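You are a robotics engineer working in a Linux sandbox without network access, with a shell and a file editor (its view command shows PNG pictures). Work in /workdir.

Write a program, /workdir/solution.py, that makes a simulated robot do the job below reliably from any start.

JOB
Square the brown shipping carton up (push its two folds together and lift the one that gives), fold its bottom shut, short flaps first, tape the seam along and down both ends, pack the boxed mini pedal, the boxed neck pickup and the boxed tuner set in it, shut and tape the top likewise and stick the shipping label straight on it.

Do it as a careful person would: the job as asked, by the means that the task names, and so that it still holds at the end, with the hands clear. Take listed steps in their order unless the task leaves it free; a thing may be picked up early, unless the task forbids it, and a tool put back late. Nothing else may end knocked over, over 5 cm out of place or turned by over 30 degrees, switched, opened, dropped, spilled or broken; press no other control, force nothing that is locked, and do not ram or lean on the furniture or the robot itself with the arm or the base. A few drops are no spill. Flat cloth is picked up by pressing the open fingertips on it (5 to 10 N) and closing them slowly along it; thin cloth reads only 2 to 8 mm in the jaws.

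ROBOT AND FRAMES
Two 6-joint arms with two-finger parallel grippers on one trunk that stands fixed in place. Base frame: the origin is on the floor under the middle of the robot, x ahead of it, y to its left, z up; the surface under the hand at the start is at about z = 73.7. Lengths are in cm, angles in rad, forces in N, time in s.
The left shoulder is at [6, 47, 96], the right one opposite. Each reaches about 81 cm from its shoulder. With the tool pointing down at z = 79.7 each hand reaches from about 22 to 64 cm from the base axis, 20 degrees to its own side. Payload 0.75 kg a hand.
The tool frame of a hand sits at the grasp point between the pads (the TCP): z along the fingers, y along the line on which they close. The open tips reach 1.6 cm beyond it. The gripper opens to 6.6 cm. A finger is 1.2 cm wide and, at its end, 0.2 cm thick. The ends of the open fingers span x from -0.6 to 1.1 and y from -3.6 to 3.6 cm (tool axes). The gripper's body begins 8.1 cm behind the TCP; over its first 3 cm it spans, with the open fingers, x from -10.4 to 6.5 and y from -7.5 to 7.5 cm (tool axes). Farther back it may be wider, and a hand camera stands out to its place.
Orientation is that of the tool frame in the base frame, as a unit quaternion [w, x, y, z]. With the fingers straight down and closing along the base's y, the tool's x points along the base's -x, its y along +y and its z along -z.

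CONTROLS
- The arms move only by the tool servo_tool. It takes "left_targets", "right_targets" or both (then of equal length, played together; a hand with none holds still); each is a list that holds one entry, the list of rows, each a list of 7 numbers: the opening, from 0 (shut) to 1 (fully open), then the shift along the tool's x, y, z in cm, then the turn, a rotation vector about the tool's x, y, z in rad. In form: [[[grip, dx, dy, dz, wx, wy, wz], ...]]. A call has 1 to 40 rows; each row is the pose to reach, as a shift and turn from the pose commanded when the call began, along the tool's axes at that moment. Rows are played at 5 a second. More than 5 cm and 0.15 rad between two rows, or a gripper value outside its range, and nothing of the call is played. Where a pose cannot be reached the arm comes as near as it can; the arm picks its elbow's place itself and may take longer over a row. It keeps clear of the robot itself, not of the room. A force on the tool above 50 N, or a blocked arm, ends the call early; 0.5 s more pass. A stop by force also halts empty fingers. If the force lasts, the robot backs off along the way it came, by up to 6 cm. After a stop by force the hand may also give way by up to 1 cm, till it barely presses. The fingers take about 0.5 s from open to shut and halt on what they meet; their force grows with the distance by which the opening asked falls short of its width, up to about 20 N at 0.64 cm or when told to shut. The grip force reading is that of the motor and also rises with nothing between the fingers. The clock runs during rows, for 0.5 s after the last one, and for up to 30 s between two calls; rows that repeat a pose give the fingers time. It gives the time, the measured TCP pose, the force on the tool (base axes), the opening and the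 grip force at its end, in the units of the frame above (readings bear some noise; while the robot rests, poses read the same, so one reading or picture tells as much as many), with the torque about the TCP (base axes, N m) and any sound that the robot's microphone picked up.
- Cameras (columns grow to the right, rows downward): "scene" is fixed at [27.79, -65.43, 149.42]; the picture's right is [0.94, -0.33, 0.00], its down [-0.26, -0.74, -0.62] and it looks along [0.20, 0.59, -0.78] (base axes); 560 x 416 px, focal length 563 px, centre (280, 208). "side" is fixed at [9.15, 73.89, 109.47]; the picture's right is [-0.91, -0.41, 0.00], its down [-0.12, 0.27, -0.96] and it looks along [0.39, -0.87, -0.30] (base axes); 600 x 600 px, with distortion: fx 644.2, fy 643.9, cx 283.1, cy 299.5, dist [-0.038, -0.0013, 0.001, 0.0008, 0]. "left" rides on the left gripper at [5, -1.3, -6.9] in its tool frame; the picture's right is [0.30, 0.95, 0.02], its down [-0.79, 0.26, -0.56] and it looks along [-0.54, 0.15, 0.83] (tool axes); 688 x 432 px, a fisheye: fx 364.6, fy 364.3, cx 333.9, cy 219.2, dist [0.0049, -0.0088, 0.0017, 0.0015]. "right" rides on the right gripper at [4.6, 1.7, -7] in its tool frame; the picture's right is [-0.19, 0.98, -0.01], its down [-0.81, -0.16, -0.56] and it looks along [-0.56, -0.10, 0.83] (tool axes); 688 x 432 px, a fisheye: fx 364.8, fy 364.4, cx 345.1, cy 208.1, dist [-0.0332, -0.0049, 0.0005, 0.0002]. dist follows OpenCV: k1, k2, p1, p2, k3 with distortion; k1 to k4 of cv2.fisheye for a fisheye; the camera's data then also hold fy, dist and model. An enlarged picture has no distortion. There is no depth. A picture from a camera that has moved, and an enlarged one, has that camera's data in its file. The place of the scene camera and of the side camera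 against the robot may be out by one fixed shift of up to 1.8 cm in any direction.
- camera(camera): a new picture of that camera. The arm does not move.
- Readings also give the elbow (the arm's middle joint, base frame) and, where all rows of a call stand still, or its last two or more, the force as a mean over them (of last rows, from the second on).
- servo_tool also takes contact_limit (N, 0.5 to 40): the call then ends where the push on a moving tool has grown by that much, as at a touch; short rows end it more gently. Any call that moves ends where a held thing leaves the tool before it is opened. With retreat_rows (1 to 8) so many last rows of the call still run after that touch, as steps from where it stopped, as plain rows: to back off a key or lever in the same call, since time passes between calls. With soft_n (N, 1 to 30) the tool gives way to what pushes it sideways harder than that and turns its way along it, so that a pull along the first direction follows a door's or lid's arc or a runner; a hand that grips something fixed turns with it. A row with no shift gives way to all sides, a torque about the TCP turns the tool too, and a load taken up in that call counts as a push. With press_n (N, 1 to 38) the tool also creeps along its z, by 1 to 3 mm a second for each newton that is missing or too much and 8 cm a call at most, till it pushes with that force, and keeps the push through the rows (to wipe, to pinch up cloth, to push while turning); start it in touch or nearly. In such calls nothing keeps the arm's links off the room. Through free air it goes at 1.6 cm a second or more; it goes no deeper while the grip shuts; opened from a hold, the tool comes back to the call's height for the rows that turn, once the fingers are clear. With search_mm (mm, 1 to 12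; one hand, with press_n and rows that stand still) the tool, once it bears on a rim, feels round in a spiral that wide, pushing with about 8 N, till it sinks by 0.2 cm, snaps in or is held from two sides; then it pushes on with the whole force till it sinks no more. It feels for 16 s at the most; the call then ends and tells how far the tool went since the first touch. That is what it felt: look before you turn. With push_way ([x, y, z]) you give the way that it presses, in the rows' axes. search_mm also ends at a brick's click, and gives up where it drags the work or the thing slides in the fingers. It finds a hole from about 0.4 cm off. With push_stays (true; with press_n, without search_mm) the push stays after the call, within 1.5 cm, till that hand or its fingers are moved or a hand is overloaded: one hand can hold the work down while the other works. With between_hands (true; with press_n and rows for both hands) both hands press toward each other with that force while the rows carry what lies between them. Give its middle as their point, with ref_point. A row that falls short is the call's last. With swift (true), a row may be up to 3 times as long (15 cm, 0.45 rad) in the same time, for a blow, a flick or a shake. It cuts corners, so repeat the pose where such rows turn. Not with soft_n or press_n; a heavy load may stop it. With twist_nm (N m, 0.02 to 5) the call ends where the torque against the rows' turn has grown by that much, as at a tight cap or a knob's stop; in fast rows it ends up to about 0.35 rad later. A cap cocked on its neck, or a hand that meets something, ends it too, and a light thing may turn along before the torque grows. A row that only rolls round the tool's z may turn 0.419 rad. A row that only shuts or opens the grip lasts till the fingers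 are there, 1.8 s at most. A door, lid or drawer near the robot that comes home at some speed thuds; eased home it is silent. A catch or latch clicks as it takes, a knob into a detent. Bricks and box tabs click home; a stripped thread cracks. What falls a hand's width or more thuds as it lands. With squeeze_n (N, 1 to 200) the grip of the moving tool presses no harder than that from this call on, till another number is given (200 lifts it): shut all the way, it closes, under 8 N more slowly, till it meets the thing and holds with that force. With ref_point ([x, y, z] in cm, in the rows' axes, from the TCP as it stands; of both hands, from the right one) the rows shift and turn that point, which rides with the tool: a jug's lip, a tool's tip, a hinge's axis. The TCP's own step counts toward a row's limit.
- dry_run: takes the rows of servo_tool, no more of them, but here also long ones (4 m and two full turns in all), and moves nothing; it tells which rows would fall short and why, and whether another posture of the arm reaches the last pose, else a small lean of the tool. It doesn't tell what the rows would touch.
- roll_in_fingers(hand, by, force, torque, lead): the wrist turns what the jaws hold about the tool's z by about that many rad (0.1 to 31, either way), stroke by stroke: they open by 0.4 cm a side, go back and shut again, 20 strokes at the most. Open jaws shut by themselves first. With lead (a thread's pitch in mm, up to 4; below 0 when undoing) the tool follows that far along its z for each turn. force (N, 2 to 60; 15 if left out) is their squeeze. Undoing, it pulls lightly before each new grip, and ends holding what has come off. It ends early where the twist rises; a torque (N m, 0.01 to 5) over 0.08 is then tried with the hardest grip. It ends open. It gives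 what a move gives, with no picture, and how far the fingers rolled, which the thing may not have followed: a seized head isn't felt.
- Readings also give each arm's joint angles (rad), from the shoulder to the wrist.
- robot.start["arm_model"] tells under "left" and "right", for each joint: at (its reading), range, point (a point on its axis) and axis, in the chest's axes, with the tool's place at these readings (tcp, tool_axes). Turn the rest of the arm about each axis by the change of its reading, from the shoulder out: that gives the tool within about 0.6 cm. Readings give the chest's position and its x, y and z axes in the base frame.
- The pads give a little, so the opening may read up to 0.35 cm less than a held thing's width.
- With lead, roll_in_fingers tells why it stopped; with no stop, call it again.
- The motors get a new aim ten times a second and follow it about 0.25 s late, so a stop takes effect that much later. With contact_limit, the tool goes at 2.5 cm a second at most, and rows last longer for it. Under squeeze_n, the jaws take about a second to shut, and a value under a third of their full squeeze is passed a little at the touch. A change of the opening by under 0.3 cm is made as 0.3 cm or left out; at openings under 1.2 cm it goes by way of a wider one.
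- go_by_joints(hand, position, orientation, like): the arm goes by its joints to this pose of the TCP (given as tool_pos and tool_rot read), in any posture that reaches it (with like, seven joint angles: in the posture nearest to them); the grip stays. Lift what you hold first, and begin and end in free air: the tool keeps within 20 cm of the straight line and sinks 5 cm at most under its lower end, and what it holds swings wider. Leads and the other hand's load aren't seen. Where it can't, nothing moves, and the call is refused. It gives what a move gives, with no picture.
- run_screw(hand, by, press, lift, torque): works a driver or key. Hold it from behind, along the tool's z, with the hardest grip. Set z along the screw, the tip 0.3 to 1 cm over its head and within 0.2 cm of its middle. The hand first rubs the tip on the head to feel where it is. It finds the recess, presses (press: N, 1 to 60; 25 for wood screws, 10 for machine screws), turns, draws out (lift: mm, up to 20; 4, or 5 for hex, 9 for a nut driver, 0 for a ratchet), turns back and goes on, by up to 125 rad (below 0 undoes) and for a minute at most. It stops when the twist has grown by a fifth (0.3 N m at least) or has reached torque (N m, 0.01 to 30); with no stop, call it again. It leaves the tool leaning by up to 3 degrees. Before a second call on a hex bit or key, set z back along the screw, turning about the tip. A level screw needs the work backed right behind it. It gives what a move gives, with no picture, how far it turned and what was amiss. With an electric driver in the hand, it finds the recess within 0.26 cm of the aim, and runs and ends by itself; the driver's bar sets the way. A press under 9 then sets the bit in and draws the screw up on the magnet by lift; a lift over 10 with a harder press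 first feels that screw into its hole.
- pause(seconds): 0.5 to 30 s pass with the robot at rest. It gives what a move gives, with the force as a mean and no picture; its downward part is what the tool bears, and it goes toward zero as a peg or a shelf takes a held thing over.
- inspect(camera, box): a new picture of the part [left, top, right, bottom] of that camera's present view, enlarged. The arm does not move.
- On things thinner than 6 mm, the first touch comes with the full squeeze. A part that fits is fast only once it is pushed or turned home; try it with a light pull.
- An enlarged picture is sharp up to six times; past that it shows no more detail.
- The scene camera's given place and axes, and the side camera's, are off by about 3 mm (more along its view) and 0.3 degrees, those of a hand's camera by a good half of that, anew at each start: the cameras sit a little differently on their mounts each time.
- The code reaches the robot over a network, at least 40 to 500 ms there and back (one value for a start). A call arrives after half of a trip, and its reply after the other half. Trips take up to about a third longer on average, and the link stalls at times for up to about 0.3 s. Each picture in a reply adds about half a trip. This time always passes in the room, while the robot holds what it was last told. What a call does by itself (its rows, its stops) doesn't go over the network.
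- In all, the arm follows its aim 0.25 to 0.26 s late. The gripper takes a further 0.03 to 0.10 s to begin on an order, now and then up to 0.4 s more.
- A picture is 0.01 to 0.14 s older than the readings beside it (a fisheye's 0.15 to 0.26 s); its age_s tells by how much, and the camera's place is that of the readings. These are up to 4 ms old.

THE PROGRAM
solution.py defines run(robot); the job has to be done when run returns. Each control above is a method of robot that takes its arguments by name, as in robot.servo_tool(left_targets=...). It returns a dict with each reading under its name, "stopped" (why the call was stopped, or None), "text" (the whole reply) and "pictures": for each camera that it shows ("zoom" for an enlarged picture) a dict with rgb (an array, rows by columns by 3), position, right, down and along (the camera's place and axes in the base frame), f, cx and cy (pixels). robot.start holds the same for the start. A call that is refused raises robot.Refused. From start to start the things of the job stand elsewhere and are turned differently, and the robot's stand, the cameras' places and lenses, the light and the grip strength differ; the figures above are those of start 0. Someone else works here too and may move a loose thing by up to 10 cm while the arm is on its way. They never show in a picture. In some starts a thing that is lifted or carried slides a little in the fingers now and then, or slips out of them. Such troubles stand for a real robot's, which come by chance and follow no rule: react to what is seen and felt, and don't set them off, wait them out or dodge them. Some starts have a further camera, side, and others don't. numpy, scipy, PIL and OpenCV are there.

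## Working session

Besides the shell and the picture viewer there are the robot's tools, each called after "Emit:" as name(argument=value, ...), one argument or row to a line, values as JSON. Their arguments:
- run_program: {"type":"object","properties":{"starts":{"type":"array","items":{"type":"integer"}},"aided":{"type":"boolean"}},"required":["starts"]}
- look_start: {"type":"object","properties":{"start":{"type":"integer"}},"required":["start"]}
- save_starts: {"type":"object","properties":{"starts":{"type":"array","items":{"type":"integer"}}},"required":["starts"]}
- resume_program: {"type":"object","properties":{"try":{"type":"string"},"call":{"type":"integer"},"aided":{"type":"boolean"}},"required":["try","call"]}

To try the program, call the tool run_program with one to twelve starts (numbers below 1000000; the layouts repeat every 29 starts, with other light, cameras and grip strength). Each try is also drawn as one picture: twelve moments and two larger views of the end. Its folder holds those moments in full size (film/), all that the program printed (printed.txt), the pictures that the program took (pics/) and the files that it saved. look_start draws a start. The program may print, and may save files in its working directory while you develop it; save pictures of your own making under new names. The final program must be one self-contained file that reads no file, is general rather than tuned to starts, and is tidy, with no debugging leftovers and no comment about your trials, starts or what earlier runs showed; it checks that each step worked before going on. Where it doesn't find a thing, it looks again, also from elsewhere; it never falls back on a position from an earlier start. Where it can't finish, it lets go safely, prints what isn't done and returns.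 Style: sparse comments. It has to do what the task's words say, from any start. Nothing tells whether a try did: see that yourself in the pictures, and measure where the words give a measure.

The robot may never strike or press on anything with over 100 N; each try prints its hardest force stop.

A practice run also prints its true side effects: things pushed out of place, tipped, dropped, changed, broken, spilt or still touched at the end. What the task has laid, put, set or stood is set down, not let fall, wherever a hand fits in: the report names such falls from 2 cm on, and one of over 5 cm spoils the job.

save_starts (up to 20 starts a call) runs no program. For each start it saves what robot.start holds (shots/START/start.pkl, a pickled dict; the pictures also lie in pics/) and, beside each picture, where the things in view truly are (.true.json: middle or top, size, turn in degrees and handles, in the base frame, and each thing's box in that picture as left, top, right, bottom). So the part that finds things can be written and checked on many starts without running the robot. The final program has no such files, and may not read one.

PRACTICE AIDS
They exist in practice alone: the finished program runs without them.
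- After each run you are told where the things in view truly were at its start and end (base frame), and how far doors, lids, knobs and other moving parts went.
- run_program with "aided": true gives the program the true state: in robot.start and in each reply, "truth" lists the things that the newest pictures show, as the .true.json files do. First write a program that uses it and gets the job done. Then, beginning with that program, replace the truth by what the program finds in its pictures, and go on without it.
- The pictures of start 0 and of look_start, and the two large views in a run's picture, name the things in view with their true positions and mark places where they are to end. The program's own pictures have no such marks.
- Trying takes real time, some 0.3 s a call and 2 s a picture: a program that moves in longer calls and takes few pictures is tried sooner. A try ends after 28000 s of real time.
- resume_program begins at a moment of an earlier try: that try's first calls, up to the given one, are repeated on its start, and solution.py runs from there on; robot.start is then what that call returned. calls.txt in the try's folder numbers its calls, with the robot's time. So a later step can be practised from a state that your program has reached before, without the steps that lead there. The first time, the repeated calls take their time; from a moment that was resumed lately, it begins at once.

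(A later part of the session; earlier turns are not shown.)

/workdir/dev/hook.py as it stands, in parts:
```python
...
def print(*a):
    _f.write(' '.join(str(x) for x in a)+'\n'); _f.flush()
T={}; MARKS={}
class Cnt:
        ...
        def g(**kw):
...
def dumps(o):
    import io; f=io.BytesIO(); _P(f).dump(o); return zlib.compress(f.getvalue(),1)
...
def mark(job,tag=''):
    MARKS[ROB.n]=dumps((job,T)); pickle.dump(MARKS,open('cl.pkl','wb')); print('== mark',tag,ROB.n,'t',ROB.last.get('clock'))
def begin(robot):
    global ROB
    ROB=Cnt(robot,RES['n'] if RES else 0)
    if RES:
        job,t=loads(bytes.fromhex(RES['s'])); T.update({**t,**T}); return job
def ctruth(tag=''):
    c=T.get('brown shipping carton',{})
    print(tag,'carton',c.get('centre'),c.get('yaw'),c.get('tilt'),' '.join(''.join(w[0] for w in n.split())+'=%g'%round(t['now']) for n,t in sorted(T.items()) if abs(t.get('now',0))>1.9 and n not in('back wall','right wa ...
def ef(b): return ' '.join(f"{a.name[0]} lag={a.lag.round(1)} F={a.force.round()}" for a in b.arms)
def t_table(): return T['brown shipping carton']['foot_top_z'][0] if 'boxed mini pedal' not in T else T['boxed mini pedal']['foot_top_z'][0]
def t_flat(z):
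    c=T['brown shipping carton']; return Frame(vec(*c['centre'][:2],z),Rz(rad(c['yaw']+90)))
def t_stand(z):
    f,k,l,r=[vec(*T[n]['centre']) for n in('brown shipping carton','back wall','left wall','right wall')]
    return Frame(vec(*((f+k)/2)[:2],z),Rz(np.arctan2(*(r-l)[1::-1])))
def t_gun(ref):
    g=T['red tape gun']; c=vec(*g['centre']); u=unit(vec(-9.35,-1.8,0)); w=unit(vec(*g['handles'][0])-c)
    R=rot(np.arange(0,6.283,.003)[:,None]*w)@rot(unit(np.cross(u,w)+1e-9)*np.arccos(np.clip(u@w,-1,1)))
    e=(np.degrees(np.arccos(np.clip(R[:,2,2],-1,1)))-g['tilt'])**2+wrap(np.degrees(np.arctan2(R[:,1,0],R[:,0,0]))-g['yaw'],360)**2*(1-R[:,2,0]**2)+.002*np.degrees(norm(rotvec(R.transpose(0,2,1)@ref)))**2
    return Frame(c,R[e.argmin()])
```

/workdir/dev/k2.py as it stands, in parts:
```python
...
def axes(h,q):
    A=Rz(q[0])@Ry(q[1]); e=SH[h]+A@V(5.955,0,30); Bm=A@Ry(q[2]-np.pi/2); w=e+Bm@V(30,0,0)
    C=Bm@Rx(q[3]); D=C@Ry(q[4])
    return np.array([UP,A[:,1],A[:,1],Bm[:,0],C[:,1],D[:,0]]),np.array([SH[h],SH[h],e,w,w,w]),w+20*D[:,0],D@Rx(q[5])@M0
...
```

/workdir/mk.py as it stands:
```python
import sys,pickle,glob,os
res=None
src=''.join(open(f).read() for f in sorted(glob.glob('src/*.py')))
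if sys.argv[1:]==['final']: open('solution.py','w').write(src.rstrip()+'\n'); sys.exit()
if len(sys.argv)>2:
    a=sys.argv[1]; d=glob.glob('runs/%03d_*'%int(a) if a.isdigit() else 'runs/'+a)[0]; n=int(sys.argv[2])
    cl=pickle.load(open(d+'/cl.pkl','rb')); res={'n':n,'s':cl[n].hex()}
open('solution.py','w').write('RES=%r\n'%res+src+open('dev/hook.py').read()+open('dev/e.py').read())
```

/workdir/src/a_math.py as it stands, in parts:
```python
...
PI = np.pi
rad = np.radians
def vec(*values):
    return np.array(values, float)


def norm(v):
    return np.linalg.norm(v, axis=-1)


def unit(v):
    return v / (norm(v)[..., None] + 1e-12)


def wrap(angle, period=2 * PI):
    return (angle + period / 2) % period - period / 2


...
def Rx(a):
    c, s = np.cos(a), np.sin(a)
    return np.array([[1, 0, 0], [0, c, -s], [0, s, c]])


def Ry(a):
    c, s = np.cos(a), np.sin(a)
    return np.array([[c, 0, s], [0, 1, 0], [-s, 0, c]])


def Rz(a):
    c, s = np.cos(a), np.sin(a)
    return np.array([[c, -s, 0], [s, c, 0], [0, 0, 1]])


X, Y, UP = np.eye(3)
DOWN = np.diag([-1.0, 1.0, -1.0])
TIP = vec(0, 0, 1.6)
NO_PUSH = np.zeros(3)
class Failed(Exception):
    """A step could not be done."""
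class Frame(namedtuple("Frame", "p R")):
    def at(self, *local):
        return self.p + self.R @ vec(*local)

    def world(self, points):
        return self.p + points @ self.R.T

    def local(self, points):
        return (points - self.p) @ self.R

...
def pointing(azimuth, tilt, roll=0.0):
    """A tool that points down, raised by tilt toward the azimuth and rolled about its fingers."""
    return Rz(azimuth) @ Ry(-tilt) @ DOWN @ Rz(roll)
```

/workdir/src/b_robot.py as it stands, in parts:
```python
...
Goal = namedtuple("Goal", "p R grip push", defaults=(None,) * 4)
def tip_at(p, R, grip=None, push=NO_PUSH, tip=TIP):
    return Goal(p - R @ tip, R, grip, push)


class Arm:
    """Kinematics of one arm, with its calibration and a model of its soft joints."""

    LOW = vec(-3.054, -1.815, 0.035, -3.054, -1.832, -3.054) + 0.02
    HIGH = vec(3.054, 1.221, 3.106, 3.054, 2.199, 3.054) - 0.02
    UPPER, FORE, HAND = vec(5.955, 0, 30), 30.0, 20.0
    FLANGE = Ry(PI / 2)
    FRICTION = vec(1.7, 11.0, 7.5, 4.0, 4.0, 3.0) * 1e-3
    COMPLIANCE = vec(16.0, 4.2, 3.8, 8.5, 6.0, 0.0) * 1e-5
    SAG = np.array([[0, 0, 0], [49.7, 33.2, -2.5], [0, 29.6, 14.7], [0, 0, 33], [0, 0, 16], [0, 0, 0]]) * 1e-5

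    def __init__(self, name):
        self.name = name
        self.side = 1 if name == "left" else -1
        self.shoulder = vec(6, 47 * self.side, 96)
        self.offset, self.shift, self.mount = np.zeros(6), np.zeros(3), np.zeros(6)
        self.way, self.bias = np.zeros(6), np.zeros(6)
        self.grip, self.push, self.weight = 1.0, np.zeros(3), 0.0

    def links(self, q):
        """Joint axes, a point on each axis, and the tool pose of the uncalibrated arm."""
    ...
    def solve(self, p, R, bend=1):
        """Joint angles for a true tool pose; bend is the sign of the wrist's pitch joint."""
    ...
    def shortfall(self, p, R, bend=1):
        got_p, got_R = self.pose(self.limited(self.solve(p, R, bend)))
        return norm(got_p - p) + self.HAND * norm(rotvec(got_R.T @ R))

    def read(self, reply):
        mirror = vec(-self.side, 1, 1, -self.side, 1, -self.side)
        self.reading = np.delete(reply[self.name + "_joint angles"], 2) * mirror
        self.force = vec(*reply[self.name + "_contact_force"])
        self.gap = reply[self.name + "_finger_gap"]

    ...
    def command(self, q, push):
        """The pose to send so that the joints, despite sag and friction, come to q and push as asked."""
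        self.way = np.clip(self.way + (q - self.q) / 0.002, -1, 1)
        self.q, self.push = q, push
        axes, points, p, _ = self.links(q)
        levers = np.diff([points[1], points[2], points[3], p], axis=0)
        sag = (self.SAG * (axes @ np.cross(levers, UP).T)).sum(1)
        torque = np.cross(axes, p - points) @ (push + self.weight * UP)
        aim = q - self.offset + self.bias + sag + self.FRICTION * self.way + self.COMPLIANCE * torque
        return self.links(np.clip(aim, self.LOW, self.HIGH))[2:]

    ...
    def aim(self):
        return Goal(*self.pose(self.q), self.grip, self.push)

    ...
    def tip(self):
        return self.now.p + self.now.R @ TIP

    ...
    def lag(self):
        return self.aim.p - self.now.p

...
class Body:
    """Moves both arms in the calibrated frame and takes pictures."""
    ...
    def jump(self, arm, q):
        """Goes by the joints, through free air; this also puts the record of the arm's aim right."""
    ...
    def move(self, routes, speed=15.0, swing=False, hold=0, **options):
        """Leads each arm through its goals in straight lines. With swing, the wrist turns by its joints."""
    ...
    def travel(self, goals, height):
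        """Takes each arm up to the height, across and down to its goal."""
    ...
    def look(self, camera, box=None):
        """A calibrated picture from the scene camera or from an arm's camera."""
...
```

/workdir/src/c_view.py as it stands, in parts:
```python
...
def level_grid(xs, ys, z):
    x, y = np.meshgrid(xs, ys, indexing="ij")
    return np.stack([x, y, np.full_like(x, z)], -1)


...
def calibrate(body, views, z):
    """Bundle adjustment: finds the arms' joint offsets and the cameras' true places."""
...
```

View /workdir/m.png

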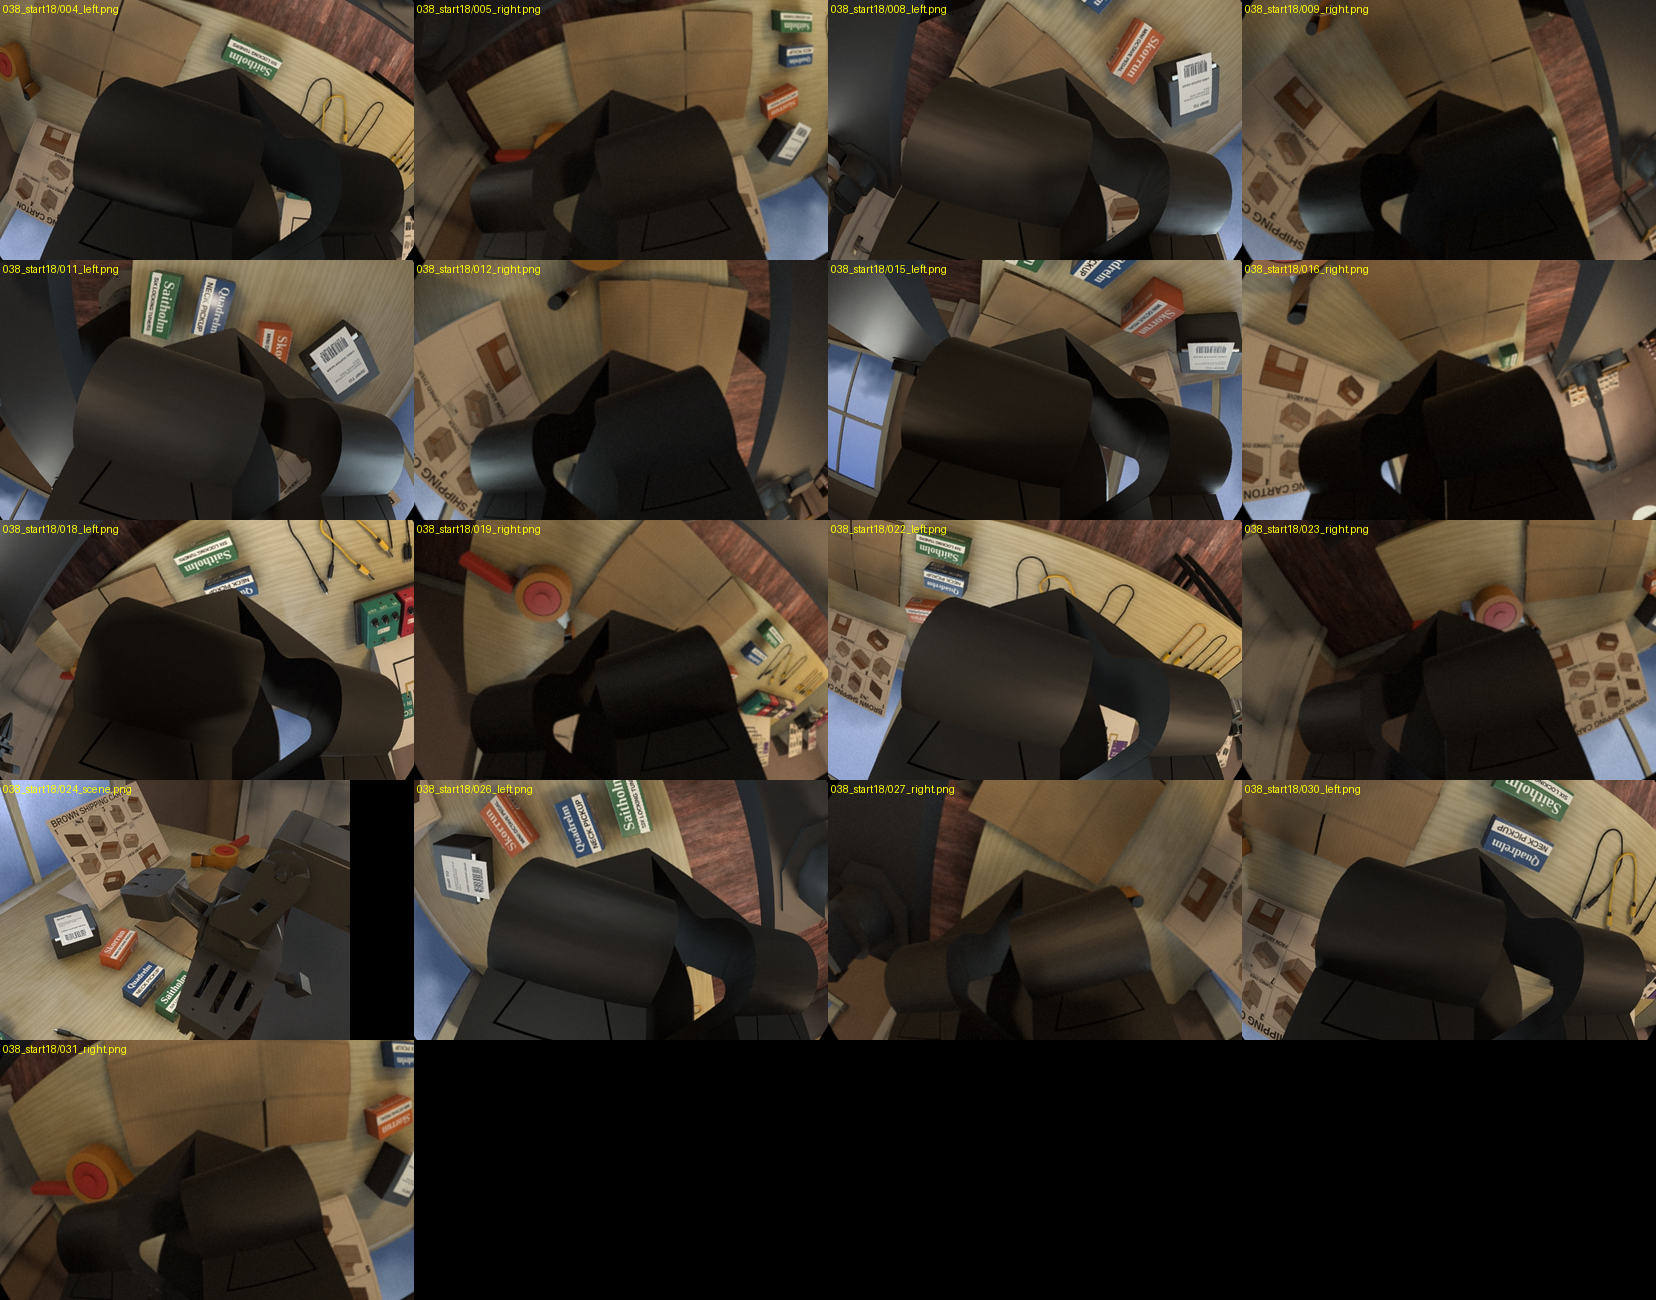

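```bash
cd /workdir && cut -c1-170 runs/031_start2/out.txt | sed 's/l e=.* r e=/r e=/' | head -60;  sed -n '/^def run/,$p' runs/030_start2/solution.py | cut -c1-200; cut -c1-170 runs/030_start2/out.txt | sed 's/l e=.* r e=/r e=/' | head -14
```

```text
p carton [35.5, -15.5, 87.4] 2.0 90 bbf=90.3 fbf=89.8 lbf=90 lw=88.7 rbf=90
lean roller [13.4 -0.2 -5.6] rot [-0.  8. -2.] C [35.4 -6.8] r e=[ 0.5 -0.7 -1.1] F=[-16.  -8.  -7.]
in roller [13.5 -0.1 -6.5] rot [-1.  8. -7.] C [35.4 -6.8] r e=[ 1.1 -0.8 -2. ] F=[19.  6. -2.]
in roller [13.7 -0.4 -7.4] rot [-1.  6. -5.] C [35.4 -6.8] r e=[ 1.4 -1.  -2.7] F=[26.  9. -5.]
in roller [13.4 -0.3 -7.3] rot [ 0.  5. -6.] C [35.4 -6.8] r e=[ 1.7 -1.3 -2.6] F=[26.  9. -4.]
in roller [13.5 -0.4 -7.3] rot [ 0.  5. -3.] C [34.8 -7.2] r e=[ 1.9 -1.5 -2.6] F=[25.  8. -4.]
up roller [13.7  0.  -7. ] rot [ 0.  5. -7.] C [34.8 -7.2] r e=[ 1.9 -1.5 -3.2] F=[  6.   1. -12.]
up roller [13.5 -0.2 -6.1] rot [ 0.  5. -3.] C [34.8 -7.2] r e=[ 1.9 -1.4 -3.3] F=[  7.   2. -12.]
  ! ['heard: rip']
up roller [13.7  0.3 -5.1] rot [ 0.  5. -7.] C [34.8 -7.2] r e=[ 1.9 -1.2 -3.3] F=[  7.   1. -12.]
up roller [13.6  0.1 -4.2] rot [ 0.  5. -4.] C [34.8 -7.2] r e=[ 1.9 -1.2 -3.4] F=[  6.   1. -12.]
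  ! ['heard: rip']
up roller [13.6  0.3 -3. ] rot [ 1.  6. -5.] C [34.8 -7.2] r e=[ 2.  -1.1 -3.3] F=[  6.   0. -12.]
up roller [13.6  0.3 -2.2] rot [ 1.  6. -5.] C [34.8 -7.2] r e=[ 1.9 -1.  -3.4] F=[  7.   1. -12.]
up roller [13.6  0.5 -1. ] rot [ 1.  6. -5.] C [34.8 -7.2] r e=[ 1.9 -1.  -3.1] F=[  3.  -1. -11.]
  ! ['heard: rip']
up roller [13.2  1.2  0.5] rot [  1.   7. -10.] C [34.8 -7.2] r e=[ 1.8 -0.9 -2.7] F=[ 6.  1. -7.]
over roller [9.  1.9 1.4] rot [ 2.  4. -5.] C [34.8 -7.1] r e=[ 0.8  0.  -1.7] F=[18.  8.  2.]
over roller [8.2 1.9 1.3] rot [ 4. -3. -2.] C [34.8 -7.1] r e=[ 0.8 -0.3 -0.4] F=[12.  5.  6.]
on roller [5.5 1.8 1.4] rot [ 5. -2. -4.] C [34.8 -7.1] r e=[ 0.3  0.1 -0.2] F=[11.  7.  5.]
  ! ['heard: snap, rip']
on roller [3.5 1.2 1.3] rot [ 6. -2. -3.] C [34.8 -7.1] r e=[ 0.4  0.2 -0. ] F=[11.  6.  6.]
on roller [1.7 0.6 1.5] rot [ 7. -2. -4.] C [34.8 -7.1] r e=[ 0.5 -0.1  0.1] F=[10.  5.  6.]
p carton [34.8, -15.8, 87.4] 2.0 90 bbf=90.3 fbf=90.3 lbf=90 lw=88.6 rbf=90
== mark  164
  ! ['heard: rip']
left moved carton [34.8, -15.3, 87.4] 2.0 90 bbf=90.3 btf=3.4 fbf=90.3 lbf=90 lw=88.6 rbf=90
on roller [-0.3 -0.1  1.4] rot [  7. -12.  -3.] C [34.8 -6.8] r e=[ 0.5 -0.1 -0.1] F=[10.  6.  5.]
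  ! ['heard: rip']
on roller [-2.6  0.5  1.4] rot [  8. -21.  -2.] C [34.8 -6.8] r e=[ 0.3  0.1 -0.6] F=[9. 6. 3.]
  ! ['heard: rip']
on roller [-5.1  0.8  1.5] rot [  9. -29.  -0.] C [34.8 -6.8] r e=[ 0.2  0.3 -0.9] F=[9. 8. 0.]
on roller [-7.1  0.9  2.1] rot [ 11. -38.  -0.] C [34.8 -6.8] r e=[ 0.2  0.3 -1. ] F=[ 8.  9. -3.]
  CLIP right 2.3 end 0.0 [ 1.34 -0.55  2.52 -3.03  0.31 -0.81]
  ! ['right hand out of reach, approached as far as the arm can: row 7 (row 7: joint 4 at its end (1 is at the shoulder); short by 0.3 cm and 0.052 rad)']
on roller [-8.1  0.9  3.4] rot [ 12. -49.   2.] C [34.8 -6.8] r e=[ 0.3  0.3 -1. ] F=[ 3. 11. -2.]
  ! ['right hand out of reach, approached as far as the arm can: row 2 (row 2: joint 4 at its end (1 is at the shoulder); short by 0.9 cm and 0.017 rad)']
on roller [-8.2  0.9  3.4] rot [ 13. -50.   3.] C [34.8 -6.8] r e=[4.1 0.8 0.6] F=[ 5. 10. -6.]
  ! ['right hand out of reach, approached as far as the arm can: row 2 (row 2: joint 4 at its end (1 is at the shoulder); short by 0.8 cm and 0.017 rad)']
on roller [-8.3  0.9  3.4] rot [ 13. -51.   3.] C [34.8 -6.8] r e=[7.7 1.2 2.4] F=[ 4. 10. -1.]
  ! ['right hand out of reach, approached as far as the arm can: row 2 (row 2: joint 4 at its end (1 is at the shoulder); short by 1.0 cm and 0.017 rad)']
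on roller [-8.9  0.8  3.7] rot [ 13. -51.   4.] C [34.8 -6.8] r e=[9.3 1.5 2.7] F=[ 4. 11. -5.]
  ! ['right hand out of reach, approached as far as the arm can: row 2 (row 2: joint 4 at its end (1 is at the shoulder); short by 1.0 cm and 0.0 rad)']
on roller [-9.1  0.8  4. ] rot [ 14. -51.   4.] C [34.8 -6.8] r e=[10.9  1.8  2.8] F=[ 5. 12. -5.]
  ! ['right hand out of reach, approached as far as the arm can: row 2 (row 2: joint 4 at its end (1 is at the shoulder); short by 0.8 cm and 0.0 rad)']
on roller [-9.5  0.4  4.2] rot [ 13. -52.   5.] C [34.8 -6.8] r e=[12.5  2.   3. ] F=[ 2. 12. -5.]
== mark  177
def run(robot):
    b=B(robot); z0=73.7; tip=V(.25,0,1.6); b.pic0={c:b.cam(c) for c in('side',)}; b.cam('left')
    def heard(): return 'rip' in b.last['text']
    for i in range(2):
        b.go(left=(b.p['left']+V(0,0,-.2),Rx(-.08)@b.R['left']),step=1); b.carton('p'); print(ef(b))
    if heard(): return
    for i in range(3):
        b.go(right=(b.p['right']+V(-.7,0,0),),left=(b.p['left']+V(.6,0,-.1),),step=1); rep(b,'in')
        if heard(): return
    for i in range(8):
        c,G=gunpose(b); r=c+G@V(14.1,-5,0); D=Ry(.14); m=b.mp('right')
        b.go(right=(b.p['right']+D@(m-r)-(m-r),D@b.R['right']),step=1,rstep=.05); rep(b,'lean')
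        if heard(): return
p carton [35.5, -15.5, 87.4] 2.0 90 bbf=90.3 fbf=89.5 lbf=90 lw=88.7 rbf=87.8
r e=[ 1.2 -0.7 -2.8] F=[22.  8. -4.]
p carton [35.4, -15.6, 87.4] 2.0 90 bbf=90.3 fbf=85.7 ftf=2.2 lbf=90 lw=88.6 rbf=87.8
r e=[ 1.2 -0.7 -2.8] F=[22.  8. -6.]
in roller [13.5  0.1 -5.7] rot [-0. -3. -5.] C [35.3 -7.1] r e=[ 1.6 -1.  -2.6] F=[23.  8. -4.]
in roller [13.5  0.  -5.7] rot [-0. -4. -5.] C [35.3 -7.3] r e=[ 1.9 -1.2 -2.5] F=[22.  8. -4.]
in roller [13.4  0.1 -5.6] rot [ 1. -5. -5.] C [35.3 -7.5] r e=[ 2.1 -1.6 -2.4] F=[23.  7. -4.]
  ! ['heard: rip']
lean roller [13.6  0.3 -4.5] rot [ 1. -0. -1.] C [35.3 -7.6] r e=[ 1.1 -1.2 -0.9] F=[-10.  -7.  -5.]
```

```bash
cd /workdir && python3 - <<'E'
s=open('src/b_robot.py').read()
s=s.replace('''

class Arm:''','''

def gaze(target, azimuth, tilt, distance):
    """A goal from which the hand's camera sees the target past the open fingers."""
    R = pointing(azimuth, tilt - 0.35)
    return Goal(target - R @ (vec(4.8, 0, -7) + distance * Ry(-0.35) @ UP), R, 1.0, NO_PUSH)


class Arm:''',1)
s=s.replace("self.grip, self.push, self.weight = 1.0, np.zeros(3), 0.0","self.grip, self.push = 1.0, NO_PUSH\n        self.weight, self.balance, self.contact = 0.0, np.zeros(3), TIP")
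s=s.replace("axes, points, p, _ = self.links(q)\n        levers","axes, points, p, R = self.links(q)\n        levers")
s=s.replace("torque = np.cross(axes, p - points) @ (push + self.weight * UP)","torque = (np.cross(axes, p + R @ self.contact - points) @ push\n                  + np.cross(axes, p + R @ self.balance - points) @ UP * self.weight)")
open('src/b_robot.py','w').write(s)
E
cat > src/e_job.py <<'E'
# ---------------------------------------------------------------- the job

LONG, SHORT, WALL, FLAP, BOARD = 24.0, 17.0, 10.1, 8.55, 0.36
END, SIDE = LONG / 2 + BOARD, SHORT / 2 + BOARD
BOXES = {"mini pedal": vec(10.8, 5.5, 4.2), "neck pickup": vec(10.0, 5.2, 3.6), "tuner set": vec(11.2, 5.0, 3.8)}
ROLLER, ROLLER_RADIUS, HANDLE = vec(14.1, -5, 0), 1.25, vec(-5.2, -1.75, -1.0)
HANGING = Rz(-PI / 2) @ Ry(PI / 2)
JAWS = 6.6


def outline(x0, x1, y0, y1, step=1.0):
    corners = np.array([(x0, y0, 0), (x1, y0, 0), (x1, y1, 0), (x0, y1, 0), (x0, y0, 0)], float)
    return np.concatenate([np.linspace(a, b, int(norm(b - a) / step) + 2) for a, b in zip(corners, corners[1:])])


def gap_to(frame, size, points):
    """The least distance, seen from above, between a box and some points."""
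    return norm(np.maximum(np.abs(frame.local(points)[:, :2]) - size[:2] / 2, 0)).min()


class Job:
    SURVEY = [((28, 16, 110), 0, 0), ((40, 16, 106), -1.3, 0), ((46, 30, 104), -1.7, -0.05), ((38, 34, 94), -1.5, 0.7),
              ((30, 34, 108), -0.8, 0.15), ((26, 46, 108), 0, 0.1), ((36, 26, 104), 0.9, -0.1), ((42, 15, 100), 0, -0.1)]
    HOME = vec(36, -6)

    def __init__(self, robot):
        self.body = Body(robot)
        self.left, self.right = self.arms = self.body.arms
        self.move, self.travel, self.look = self.body.move, self.body.travel, self.body.look
        self.table = 74.0
        self.boxes, self.carton, self.rim = {}, None, FLAP + WALL

    def spot(self, xy, yaw=0.0, height=0.0):
        return Frame(vec(*xy[:2], self.table + height), Rz(yaw))

    def both(self, goal):
        return {arm: goal(arm.side) for arm in self.arms}

    def survey(self):
        for arm in self.arms:
            self.body.jump(arm, arm.solve(arm.aim.p + UP, DOWN))
        views = []
        for p, azimuth, tilt in self.SURVEY:
            self.move(self.both(lambda s: Goal(vec(1, s, 1) * p, pointing(s * azimuth, tilt), 1.0)),
                      20.0, swing=True, hold=3)
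            views += [self.look(arm) for arm in self.arms]
            if p[1] > 40:
                views.append(self.look("scene"))
        self.views = views
        return calibrate(self.body, views, self.table + 2)

    def feel_bench(self, goals):
        """Lowers the fingertips from their goals till they touch; gives the height that each arm reads there."""
        heights = {}
        for depth in np.arange(0, 2.0, 0.2):
            self.move({a: g._replace(p=g.p - depth * UP) for a, g in goals.items() if a not in heights}, 3.0)
            heights.update({a: a.tip[2] - self.table for a in goals if a.lag[2] < -0.28})
            if len(heights) == len(goals):
                return heights
        raise Failed("the bench was not felt")

    # ------------------------------------------------------------ the three boxes

    def box_grasp(self, frame, size):
        """The most upright hold across a box that the left arm can reach."""
        leans = sorted(((t, s) for t in np.arange(0, 0.71, 0.1) for s in np.arange(-0.4, 0.41, 0.1)),
                       key=lambda lean: lean[0] + 3 * abs(lean[1]))
        outward = np.arctan2(*(frame.p - self.left.shoulder)[1::-1])
        azimuth = outward + wrap(frame.yaw - outward, PI)
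        for tilt, sideways in leans:
            goal = tip_at(frame.at(0, 0, size[2] / 2 - 2.4), Rz(azimuth) @ Rx(sideways) @ pointing(0, tilt), 1.0)
            if self.left.shortfall(goal.p + 1.5 * unit(goal.p - self.left.shoulder), goal.R) < 0.05:
                return goal
        raise Failed("a box is out of reach")

    def take_box(self, name):
        """Lifts a box; gives its frame in the tool's axes."""
        arm, size = self.left, BOXES[name]
        for _ in range(4):
            frame = self.see_box(name)
            goal = self.box_grasp(frame, size)
            self.travel({arm: goal._replace(p=goal.p + 5 * UP)}, self.table + 12)
            goal = goal._replace(p=goal.p + arm.lag * vec(1, 1, 0))
            self.move({arm: goal._replace(p=goal.p + 1.6 * UP)}, 6.0)
            if arm.lag[2] > -0.5 and self.move({arm: goal}, 6.0):
                self.move({arm: Goal(grip=0.0)}, hold=4, squeeze_n=10)
                held = arm.now
                arm.weight = 1.5
                self.move({arm: Goal(goal.p + 7 * UP)}, 8.0)
                if abs(arm.gap - size[1]) < 0.6:
                    middle = (frame.p - held.p) @ held.R * vec(1, 0, 1)
                    up = unit(UP @ held.R * vec(1, 0, 1))
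                    return Frame(middle, np.c_[np.cross(Y, up), Y, up])
                self.move({arm: Goal(goal.p)}, 6.0)
            self.let_go(arm, 8)
        raise Failed(f"the {name} could not be picked up")

    def let_go(self, arm, rise, grip=1.0):
        arm.weight, arm.balance, arm.contact = 0.0, np.zeros(3), TIP
        self.move({arm: Goal(grip=grip, push=NO_PUSH)}, hold=2)
        self.move({arm: Goal(arm.aim.p + rise * UP)}, 10.0)

    @staticmethod
    def holding(frame, held, push=NO_PUSH):
        """The goal that brings a held thing to a frame."""
        R = frame.R @ held.R.T
        return Goal(frame.p - R @ held.p, R, None, push)

    def clear_bench(self):
        """Moves aside the boxes that lie where the carton and the hands need room."""
        flat = self.carton
        swept = [self.spot(flat.p[:2] + u * (self.HOME - flat.p[:2]), (1 - u) * flat.yaw) for u in (0, 0.33, 0.66, 1)]
        needed = np.concatenate(
            [f.world(level_grid(np.linspace(-14, 14, 15), np.linspace(-29, 12, 15), 0).reshape(-1, 3)) for f in swept]
            + [f.world(outline(-2.5, 2.5, 12, 15.5)) for f in swept]
            + [[swept[-1].p + 17.5 * Rz(a)[:, 0] for a in np.arange(0, 2 * PI, 0.1)]])
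        for name, size in BOXES.items():
            if gap_to(self.boxes[name], size, needed) > 1.0:
                continue
            others = [self.boxes[n].world(outline(-s[0] / 2, s[0] / 2, -s[1] / 2, s[1] / 2))
                      for n, s in BOXES.items() if n != name]
            taken = np.concatenate([needed, self.label.world(outline(-9, 10, -7.5, 7.5))] + others)
            held = self.take_box(name)
            place = self.parking_place(size, taken)
            self.travel({self.left: self.holding(place._replace(p=place.p + 2 * UP), held)}, self.table + 13)
            self.move({self.left: self.holding(place, held)}, 4.0)
            self.let_go(self.left, 8)
            self.boxes[name] = place

    def parking_place(self, size, taken):
        places = [self.spot((x, y), yaw, size[2] / 2) for x in range(26, 50, 2) for y in range(14, 50, 2)
                  for yaw in (-PI / 2, -PI / 4, 0)]
        return min(places, key=lambda f: 30 * max(0, 2.5 - gap_to(f, size, taken)) + 0.1 * f.p[1]
                   + self.clutter(f, size))

    # ------------------------------------------------------------ squaring up

    def square_up(self):
        """Pushes the two folds together, lifts the right one, and bends the tube past square so that it stays."""
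        for left_height, right_height in ((0.24, 0.96), (0.2, 1.1), (0.3, 0.85), (0.15, 0.96), (0.36, 1.0)):
            flat = self.see_flat()
            floor = dict.fromkeys(self.arms, 0.0)

            def poke(arm, y, z, force=(0, 0), tilt=0.3, frame=flat):
                return tip_at(frame.at(0, y, z + floor[arm]), frame.R @ Rx(-arm.side * tilt) @ DOWN, 0.0,
                              frame.R @ vec(0, *force), vec(0, -0.2 * arm.side, 1.6))

            def folds(angle, force, frame=flat, slack=0.0):
                lean = np.interp(angle, [45, 80], [0.3, 0.55])
                y, z = -LONG / 2 - SHORT * np.cos(rad(angle)), right_height + SHORT * (np.sin(rad(angle)) - 0.035)
                way = unit(vec(LONG / 2 - y, -z))
                return {self.left: poke(self.left, LONG / 2 + slack, left_height, (-force * way[0], 0), lean, frame),
                        self.right: poke(self.right, y - slack, z, force * way, lean, frame)}

            self.travel({self.left: poke(self.left, 13.2, 2), self.right: poke(self.right, -30.2, 2)}, self.table + 12)
            felt = self.feel_bench({self.left: poke(self.left, 13.2, 0.2), self.right: poke(self.right, -30.2, 0.2)})
            floor = {arm: height - 0.06 for arm, height in felt.items()}
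            self.move(folds(2, 0, slack=1.2), 2.5)
            self.move(folds(2, 0, slack=0.4), 2.5)
            floor = {arm: height + np.clip(arm.lag[2], -0.2, 0.2) for arm, height in floor.items()}
            self.follow([folds(2, 0, slack=0.3), folds(2, 5), folds(8, 8), folds(8, 19)], 2.5, hold=2)
            self.follow([folds(20, 9), folds(35, 6)], 5.0)
            if abs(norm(self.left.tip - self.right.tip) - 39.3) < 1.0 and self.opened():
                break
            self.follow([folds(8, 5), folds(2, 4), folds(2, 0, slack=1.5)], 5.0)
        else:
            raise Failed("the carton would not open")
        home = self.spot(self.HOME)
        self.follow([folds(45, 6), folds(55, 6), folds(55, 6, home), folds(68, 6, home), folds(80, 6, home)], 6.0)

        def corner(angle):
            return poke(self.right, -LONG / 2 - SHORT * np.cos(rad(angle)), BOARD + SHORT * np.sin(rad(angle)),
                        (3, -8), 0.55, home)

        self.move({self.right: corner(80)}, 4.0)
        self.move({self.left: [poke(self.left, 14, 3, tilt=0.55, frame=home), poke(self.left, 17, 9, tilt=0.7, frame=home),
                               poke(self.left, 32, 20, tilt=0.9, frame=home)]})
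        self.move({self.right: [corner(angle) for angle in (90, 100, 110, 120, 128, 134)]}, 6.0, hold=2)
        self.move({self.right: [corner(angle) for angle in (125, 115, 105)]
                   + [corner(angle)._replace(push=-6 * UP) for angle in (95, 88)]}, 6.0)
        self.move({self.right: [poke(self.right, -12.5, 19.5, tilt=0.55, frame=home),
                                poke(self.right, -20, 24, tilt=0.55, frame=home)]}, 8.0)

    def follow(self, steps, speed, **options):
        return self.move({arm: [step[arm] for step in steps] for arm in steps[0]}, speed, **options)

    # ------------------------------------------------------------ turning the carton

    def clasp(self, frame, roll, half, pitch, force=0.0):
        """Goals for two open hands that hold the carton between their fingertips."""
        return self.both(lambda s: tip_at(frame.at(0, s * half, 0), frame.R @ Ry(roll) @ pointing(-s * PI / 2, PI / 2 - pitch),
                                          1.0, -s * force * frame.R[:, 1]))

    def stand_up(self):
        """Stands the lying tube on its top flaps."""
        lying = self.see_carton("lying")
        grip, high = self.spot(lying.p, lying.yaw, 12.6), self.spot(self.HOME + (2, 0), 0, 22.5)
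        end = self.spot(self.HOME + (12.6 - SIDE, 0), 0, FLAP + WALL / 2)
        self.travel(self.clasp(grip, PI / 2, END + 4, 0), self.table + 24)
        self.follow([self.clasp(grip, PI / 2, END + 0.3, 0), self.clasp(grip, PI / 2, END, 0, 6)], 5.0)
        self.follow([self.clasp(high, roll, END, 0, 6) for roll in (PI / 2, PI)], 10.0)
        self.follow([self.clasp(end._replace(p=end.p + 2 * UP), PI, END, -0.35, 6)], 8.0)
        self.follow([self.clasp(end, PI, END, -0.35, 6), self.clasp(end, PI, END + 0.3, -0.35),
                     self.clasp(end, PI, END + 4, -0.35)], 4.0)

    def turn_over(self):
        """Turns the carton from its top flaps onto its taped bottom."""
        carton = self.see_carton("shut")
        grip, high = self.spot(carton.p, carton.yaw, 12.0), self.spot(self.HOME + (2, 0), 0, 20.5)
        end = self.spot(self.HOME + (2, 0), 0, self.rim + BOARD - 12.0)
        self.travel(self.clasp(grip, PI, SIDE + 4, -0.45), self.table + 26)
        self.follow([self.clasp(grip, PI, SIDE + 0.3, -0.45), self.clasp(grip, PI, SIDE, -0.45, 7)], 5.0)
        self.follow([self.clasp(high, roll, SIDE, pitch, 7)
                     for roll, pitch in ((PI, -0.3), (0.75 * PI, -0.15), (PI / 2, 0), (PI / 4, 0.15), (0, 0.3))], 10.0)
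        self.follow([self.clasp(end._replace(p=end.p + 2 * UP), 0, SIDE, 0.6, 7)], 8.0)
        self.follow([self.clasp(end, 0, SIDE, 0.6, 7), self.clasp(end, 0, SIDE + 0.3, 0.6),
                     self.clasp(end._replace(p=end.p + 2 * UP), 0, SIDE + 4, 0.6)], 4.0)
        self.rim = BOARD + WALL

    def swivel(self, carton, target):
        """Pinches the upright long flap on the right and slides the carton to the target."""
        def pinch(u, rise, grip):
            frame = self.spot(carton.p + u * (target.p - carton.p), carton.yaw + u * (target.yaw - carton.yaw))
            return Goal(frame.at(0, BOARD / 2 - SIDE, self.rim + rise), frame.R @ DOWN, grip, NO_PUSH)

        self.travel({self.right: pinch(0, 12.5, 0.8)}, self.table + self.rim + 13)
        self.move({self.right: pinch(0, 5.5, 0.8)}, 8.0)
        self.move({self.right: Goal(grip=0.0)}, hold=3, squeeze_n=200)
        self.move({self.right: [pinch(u, 5.7, 0.0) for u in np.linspace(0, 1, 13)]}, 8.0)
        self.let_go(self.right, 7.5, 0.6)

    # ------------------------------------------------------------ flaps

    def fold_short_flaps(self, carton, last):
        """Both hands bend the short flaps past level, since they spring back."""
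        top = self.spot(carton.p, wrap(carton.yaw + PI / 2, PI), self.rim - 0.35)

        def bend(angle, radius=5.5, off=0.0):
            a = rad(angle)
            y, z = END - 0.15 - radius * np.sin(a) + 0.5 * np.cos(a) + off, radius * np.cos(a) + 0.55 * np.sin(a)
            return self.both(lambda s: tip_at(top.at(0, s * y, z), top.R @ pointing(-s * PI / 2, max(0.2, 1.2 - a / 2)), 0.5))

        self.travel(bend(0, off=4), top.p[2] + 13)
        self.follow([bend(angle) for angle in np.linspace(0, last, 12)], 7.0, hold=2)
        self.follow([bend(angle) for angle in np.linspace(last, 50, 6)] + [bend(30, 14)], 12.0)

    def fold_long_flaps(self, carton):
        """Folds both long flaps down and leaves the left hand on them, one finger either side of the seam."""
        top = self.spot(carton.p, carton.yaw, self.rim + BOARD)
        straddle = top.R @ pointing(-0.45, 0.6)

        def bend(angle, off=0.0, force=0.0):
            a = rad(angle)
            y, z = SIDE - 0.2 - 6 * np.sin(a) + 0.7 * np.cos(a) + off, 6 * np.cos(a) + 0.4 * np.sin(a)
            lean = top.R @ Rx(-np.interp(angle, [0, 90], [0.7, -0.12])) @ top.R.T
            return {self.left: tip_at(top.at(-3, y, z), lean @ straddle, 0.0, -force * UP),
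                    self.right: tip_at(top.at(1, -y, z), top.R @ pointing(PI / 2, 1.15), 0.5, -force * UP)}

        self.travel(bend(0, 4), top.p[2] + 12)
        self.follow([bend(angle) for angle in range(0, 91, 15)] + [bend(90, force=4)], 6.0)
        self.check_flaps()
        self.move({self.left: [tip_at(top.at(-3, 2.7 * (1 - u), 0.35 + 0.4 * u), self.left.aim.R, u, -4 * UP)
                               for u in (0.25, 0.5, 0.75, 1.0)]}, 3.0)
        self.move({self.left: tip_at(top.at(-3, 0, 0.35), straddle, 1.0, -12 * UP)}, 3.0)
        self.move({self.right: [Goal(self.right.aim.p + top.R @ vec(0, -d, d), push=NO_PUSH) for d in (2, 14)]})


E
cat >> dev/hook.py <<'E'
DATA=[]
def record(j,kind,views):
    pickle.dump(dumps(dict(kind=kind,views=views,T=T,table=j.table,rim=j.rim,n=ROB.n)),open('d_%03d_%s.pkl'%(ROB.n,kind),'wb'))
def t_box(n,z):
    t=T['boxed '+n]; return Frame(vec(*t['centre']),Rz(rad(t['yaw'])))
def d_first(j):
    j.table=z=t_table(); j.carton=t_flat(z); j.boxes={n:t_box(n,z) for n in BOXES}
    t=T['shipping label']; j.label=Frame(vec(*t['centre']),Rz(rad(t['yaw']+90))); j.gun=t_gun(np.eye(3)); record(j,'survey',j.views); j.views=None
def d_box(j,n):
    f=j.boxes[n]; az=np.arctan2(*(f.p-j.left.shoulder)[1::-1])
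    j.travel({j.left:gaze(f.p,az,.3+max(0,norm(f.p-j.left.shoulder)-60)*.04,24)},j.table+14); j.move({j.left:Goal()},hold=1); record(j,'box',[j.look(j.left)])
    j.boxes[n]=t_box(n,j.table); return j.boxes[n]
def d_flat(j):
    c=j.carton; j.travel(j.both(lambda s:gaze(c.at(0,-8.5+10*s,0),-s*1.2,.45,32)),j.table+14); j.move({j.left:Goal()},hold=1); record(j,'flat',[j.look(a) for a in j.arms])
    j.carton=t_flat(j.table); return j.carton
def d_carton(j,kind):
    h=9 if kind=='lying' else j.rim-3
    j.travel(j.both(lambda s:gaze(vec(*j.HOME,j.table+h),-s*1.1,.7,40)),j.table+h+14); j.move({j.left:Goal()},hold=1); record(j,kind,[j.look(a) for a in (*j.arms,'scene')])
    j.carton=t_flat(j.table) if kind=='lying' else t_stand(j.table); ctruth(kind); return j.carton
Job.see_box=d_box; Job.see_flat=d_flat; Job.see_carton=d_carton
Job.clutter=lambda j,f,s: max(0,f.p[1]-27)*.3
Job.opened=lambda j: (print('opened?',T['left wall']['now'],norm(j.left.tip-j.right.tip)),T['left wall']['now']>15)[1]
Job.check_flaps=lambda j: (ctruth('long'),print(ef(j.body)))
def trace(j):
    f=Body.play
    def play(s,*a,**k):
        r=f(s,*a,**k); c=T['brown shipping carton']
        if TR[0]: print(ROB.n,c['centre'],c['yaw'],c['tilt'],' '.join(''.join(w[0] for w in n.split())+'=%g'%round(t['now']) for n,t in sorted(T.items()) if abs(t.get('now',0))>4 and n not in('back wall','right wall')),*[a.lag.round(1) for a in s.arms])
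        return r
    Body.play=play
TR=[1]
E
cat > dev/e.py <<'E'
def run(robot):
  try:
    begin(robot); j=Job(ROB); print('cal',j.survey()); d_first(j); mark(j,'survey')
    last={40.6:120,42.6:130,32.7:140}.get(j.carton.p[0],160); print('last',last)
    j.clear_bench(); mark(j,'clear'); trace(j)
    j.square_up(); mark(j,'square')
    j.stand_up(); mark(j,'stand')
    j.fold_short_flaps(j.see_carton('open'),last); mark(j,'short')
    j.swivel(j.see_carton('half'),j.spot(j.HOME)); mark(j,'swivel')
    j.fold_long_flaps(j.see_carton('half')); mark(j,'long')
  except Exception: print(traceback.format_exc()[-600:])
E
python3 mk.py
```

```text
(no output)
```

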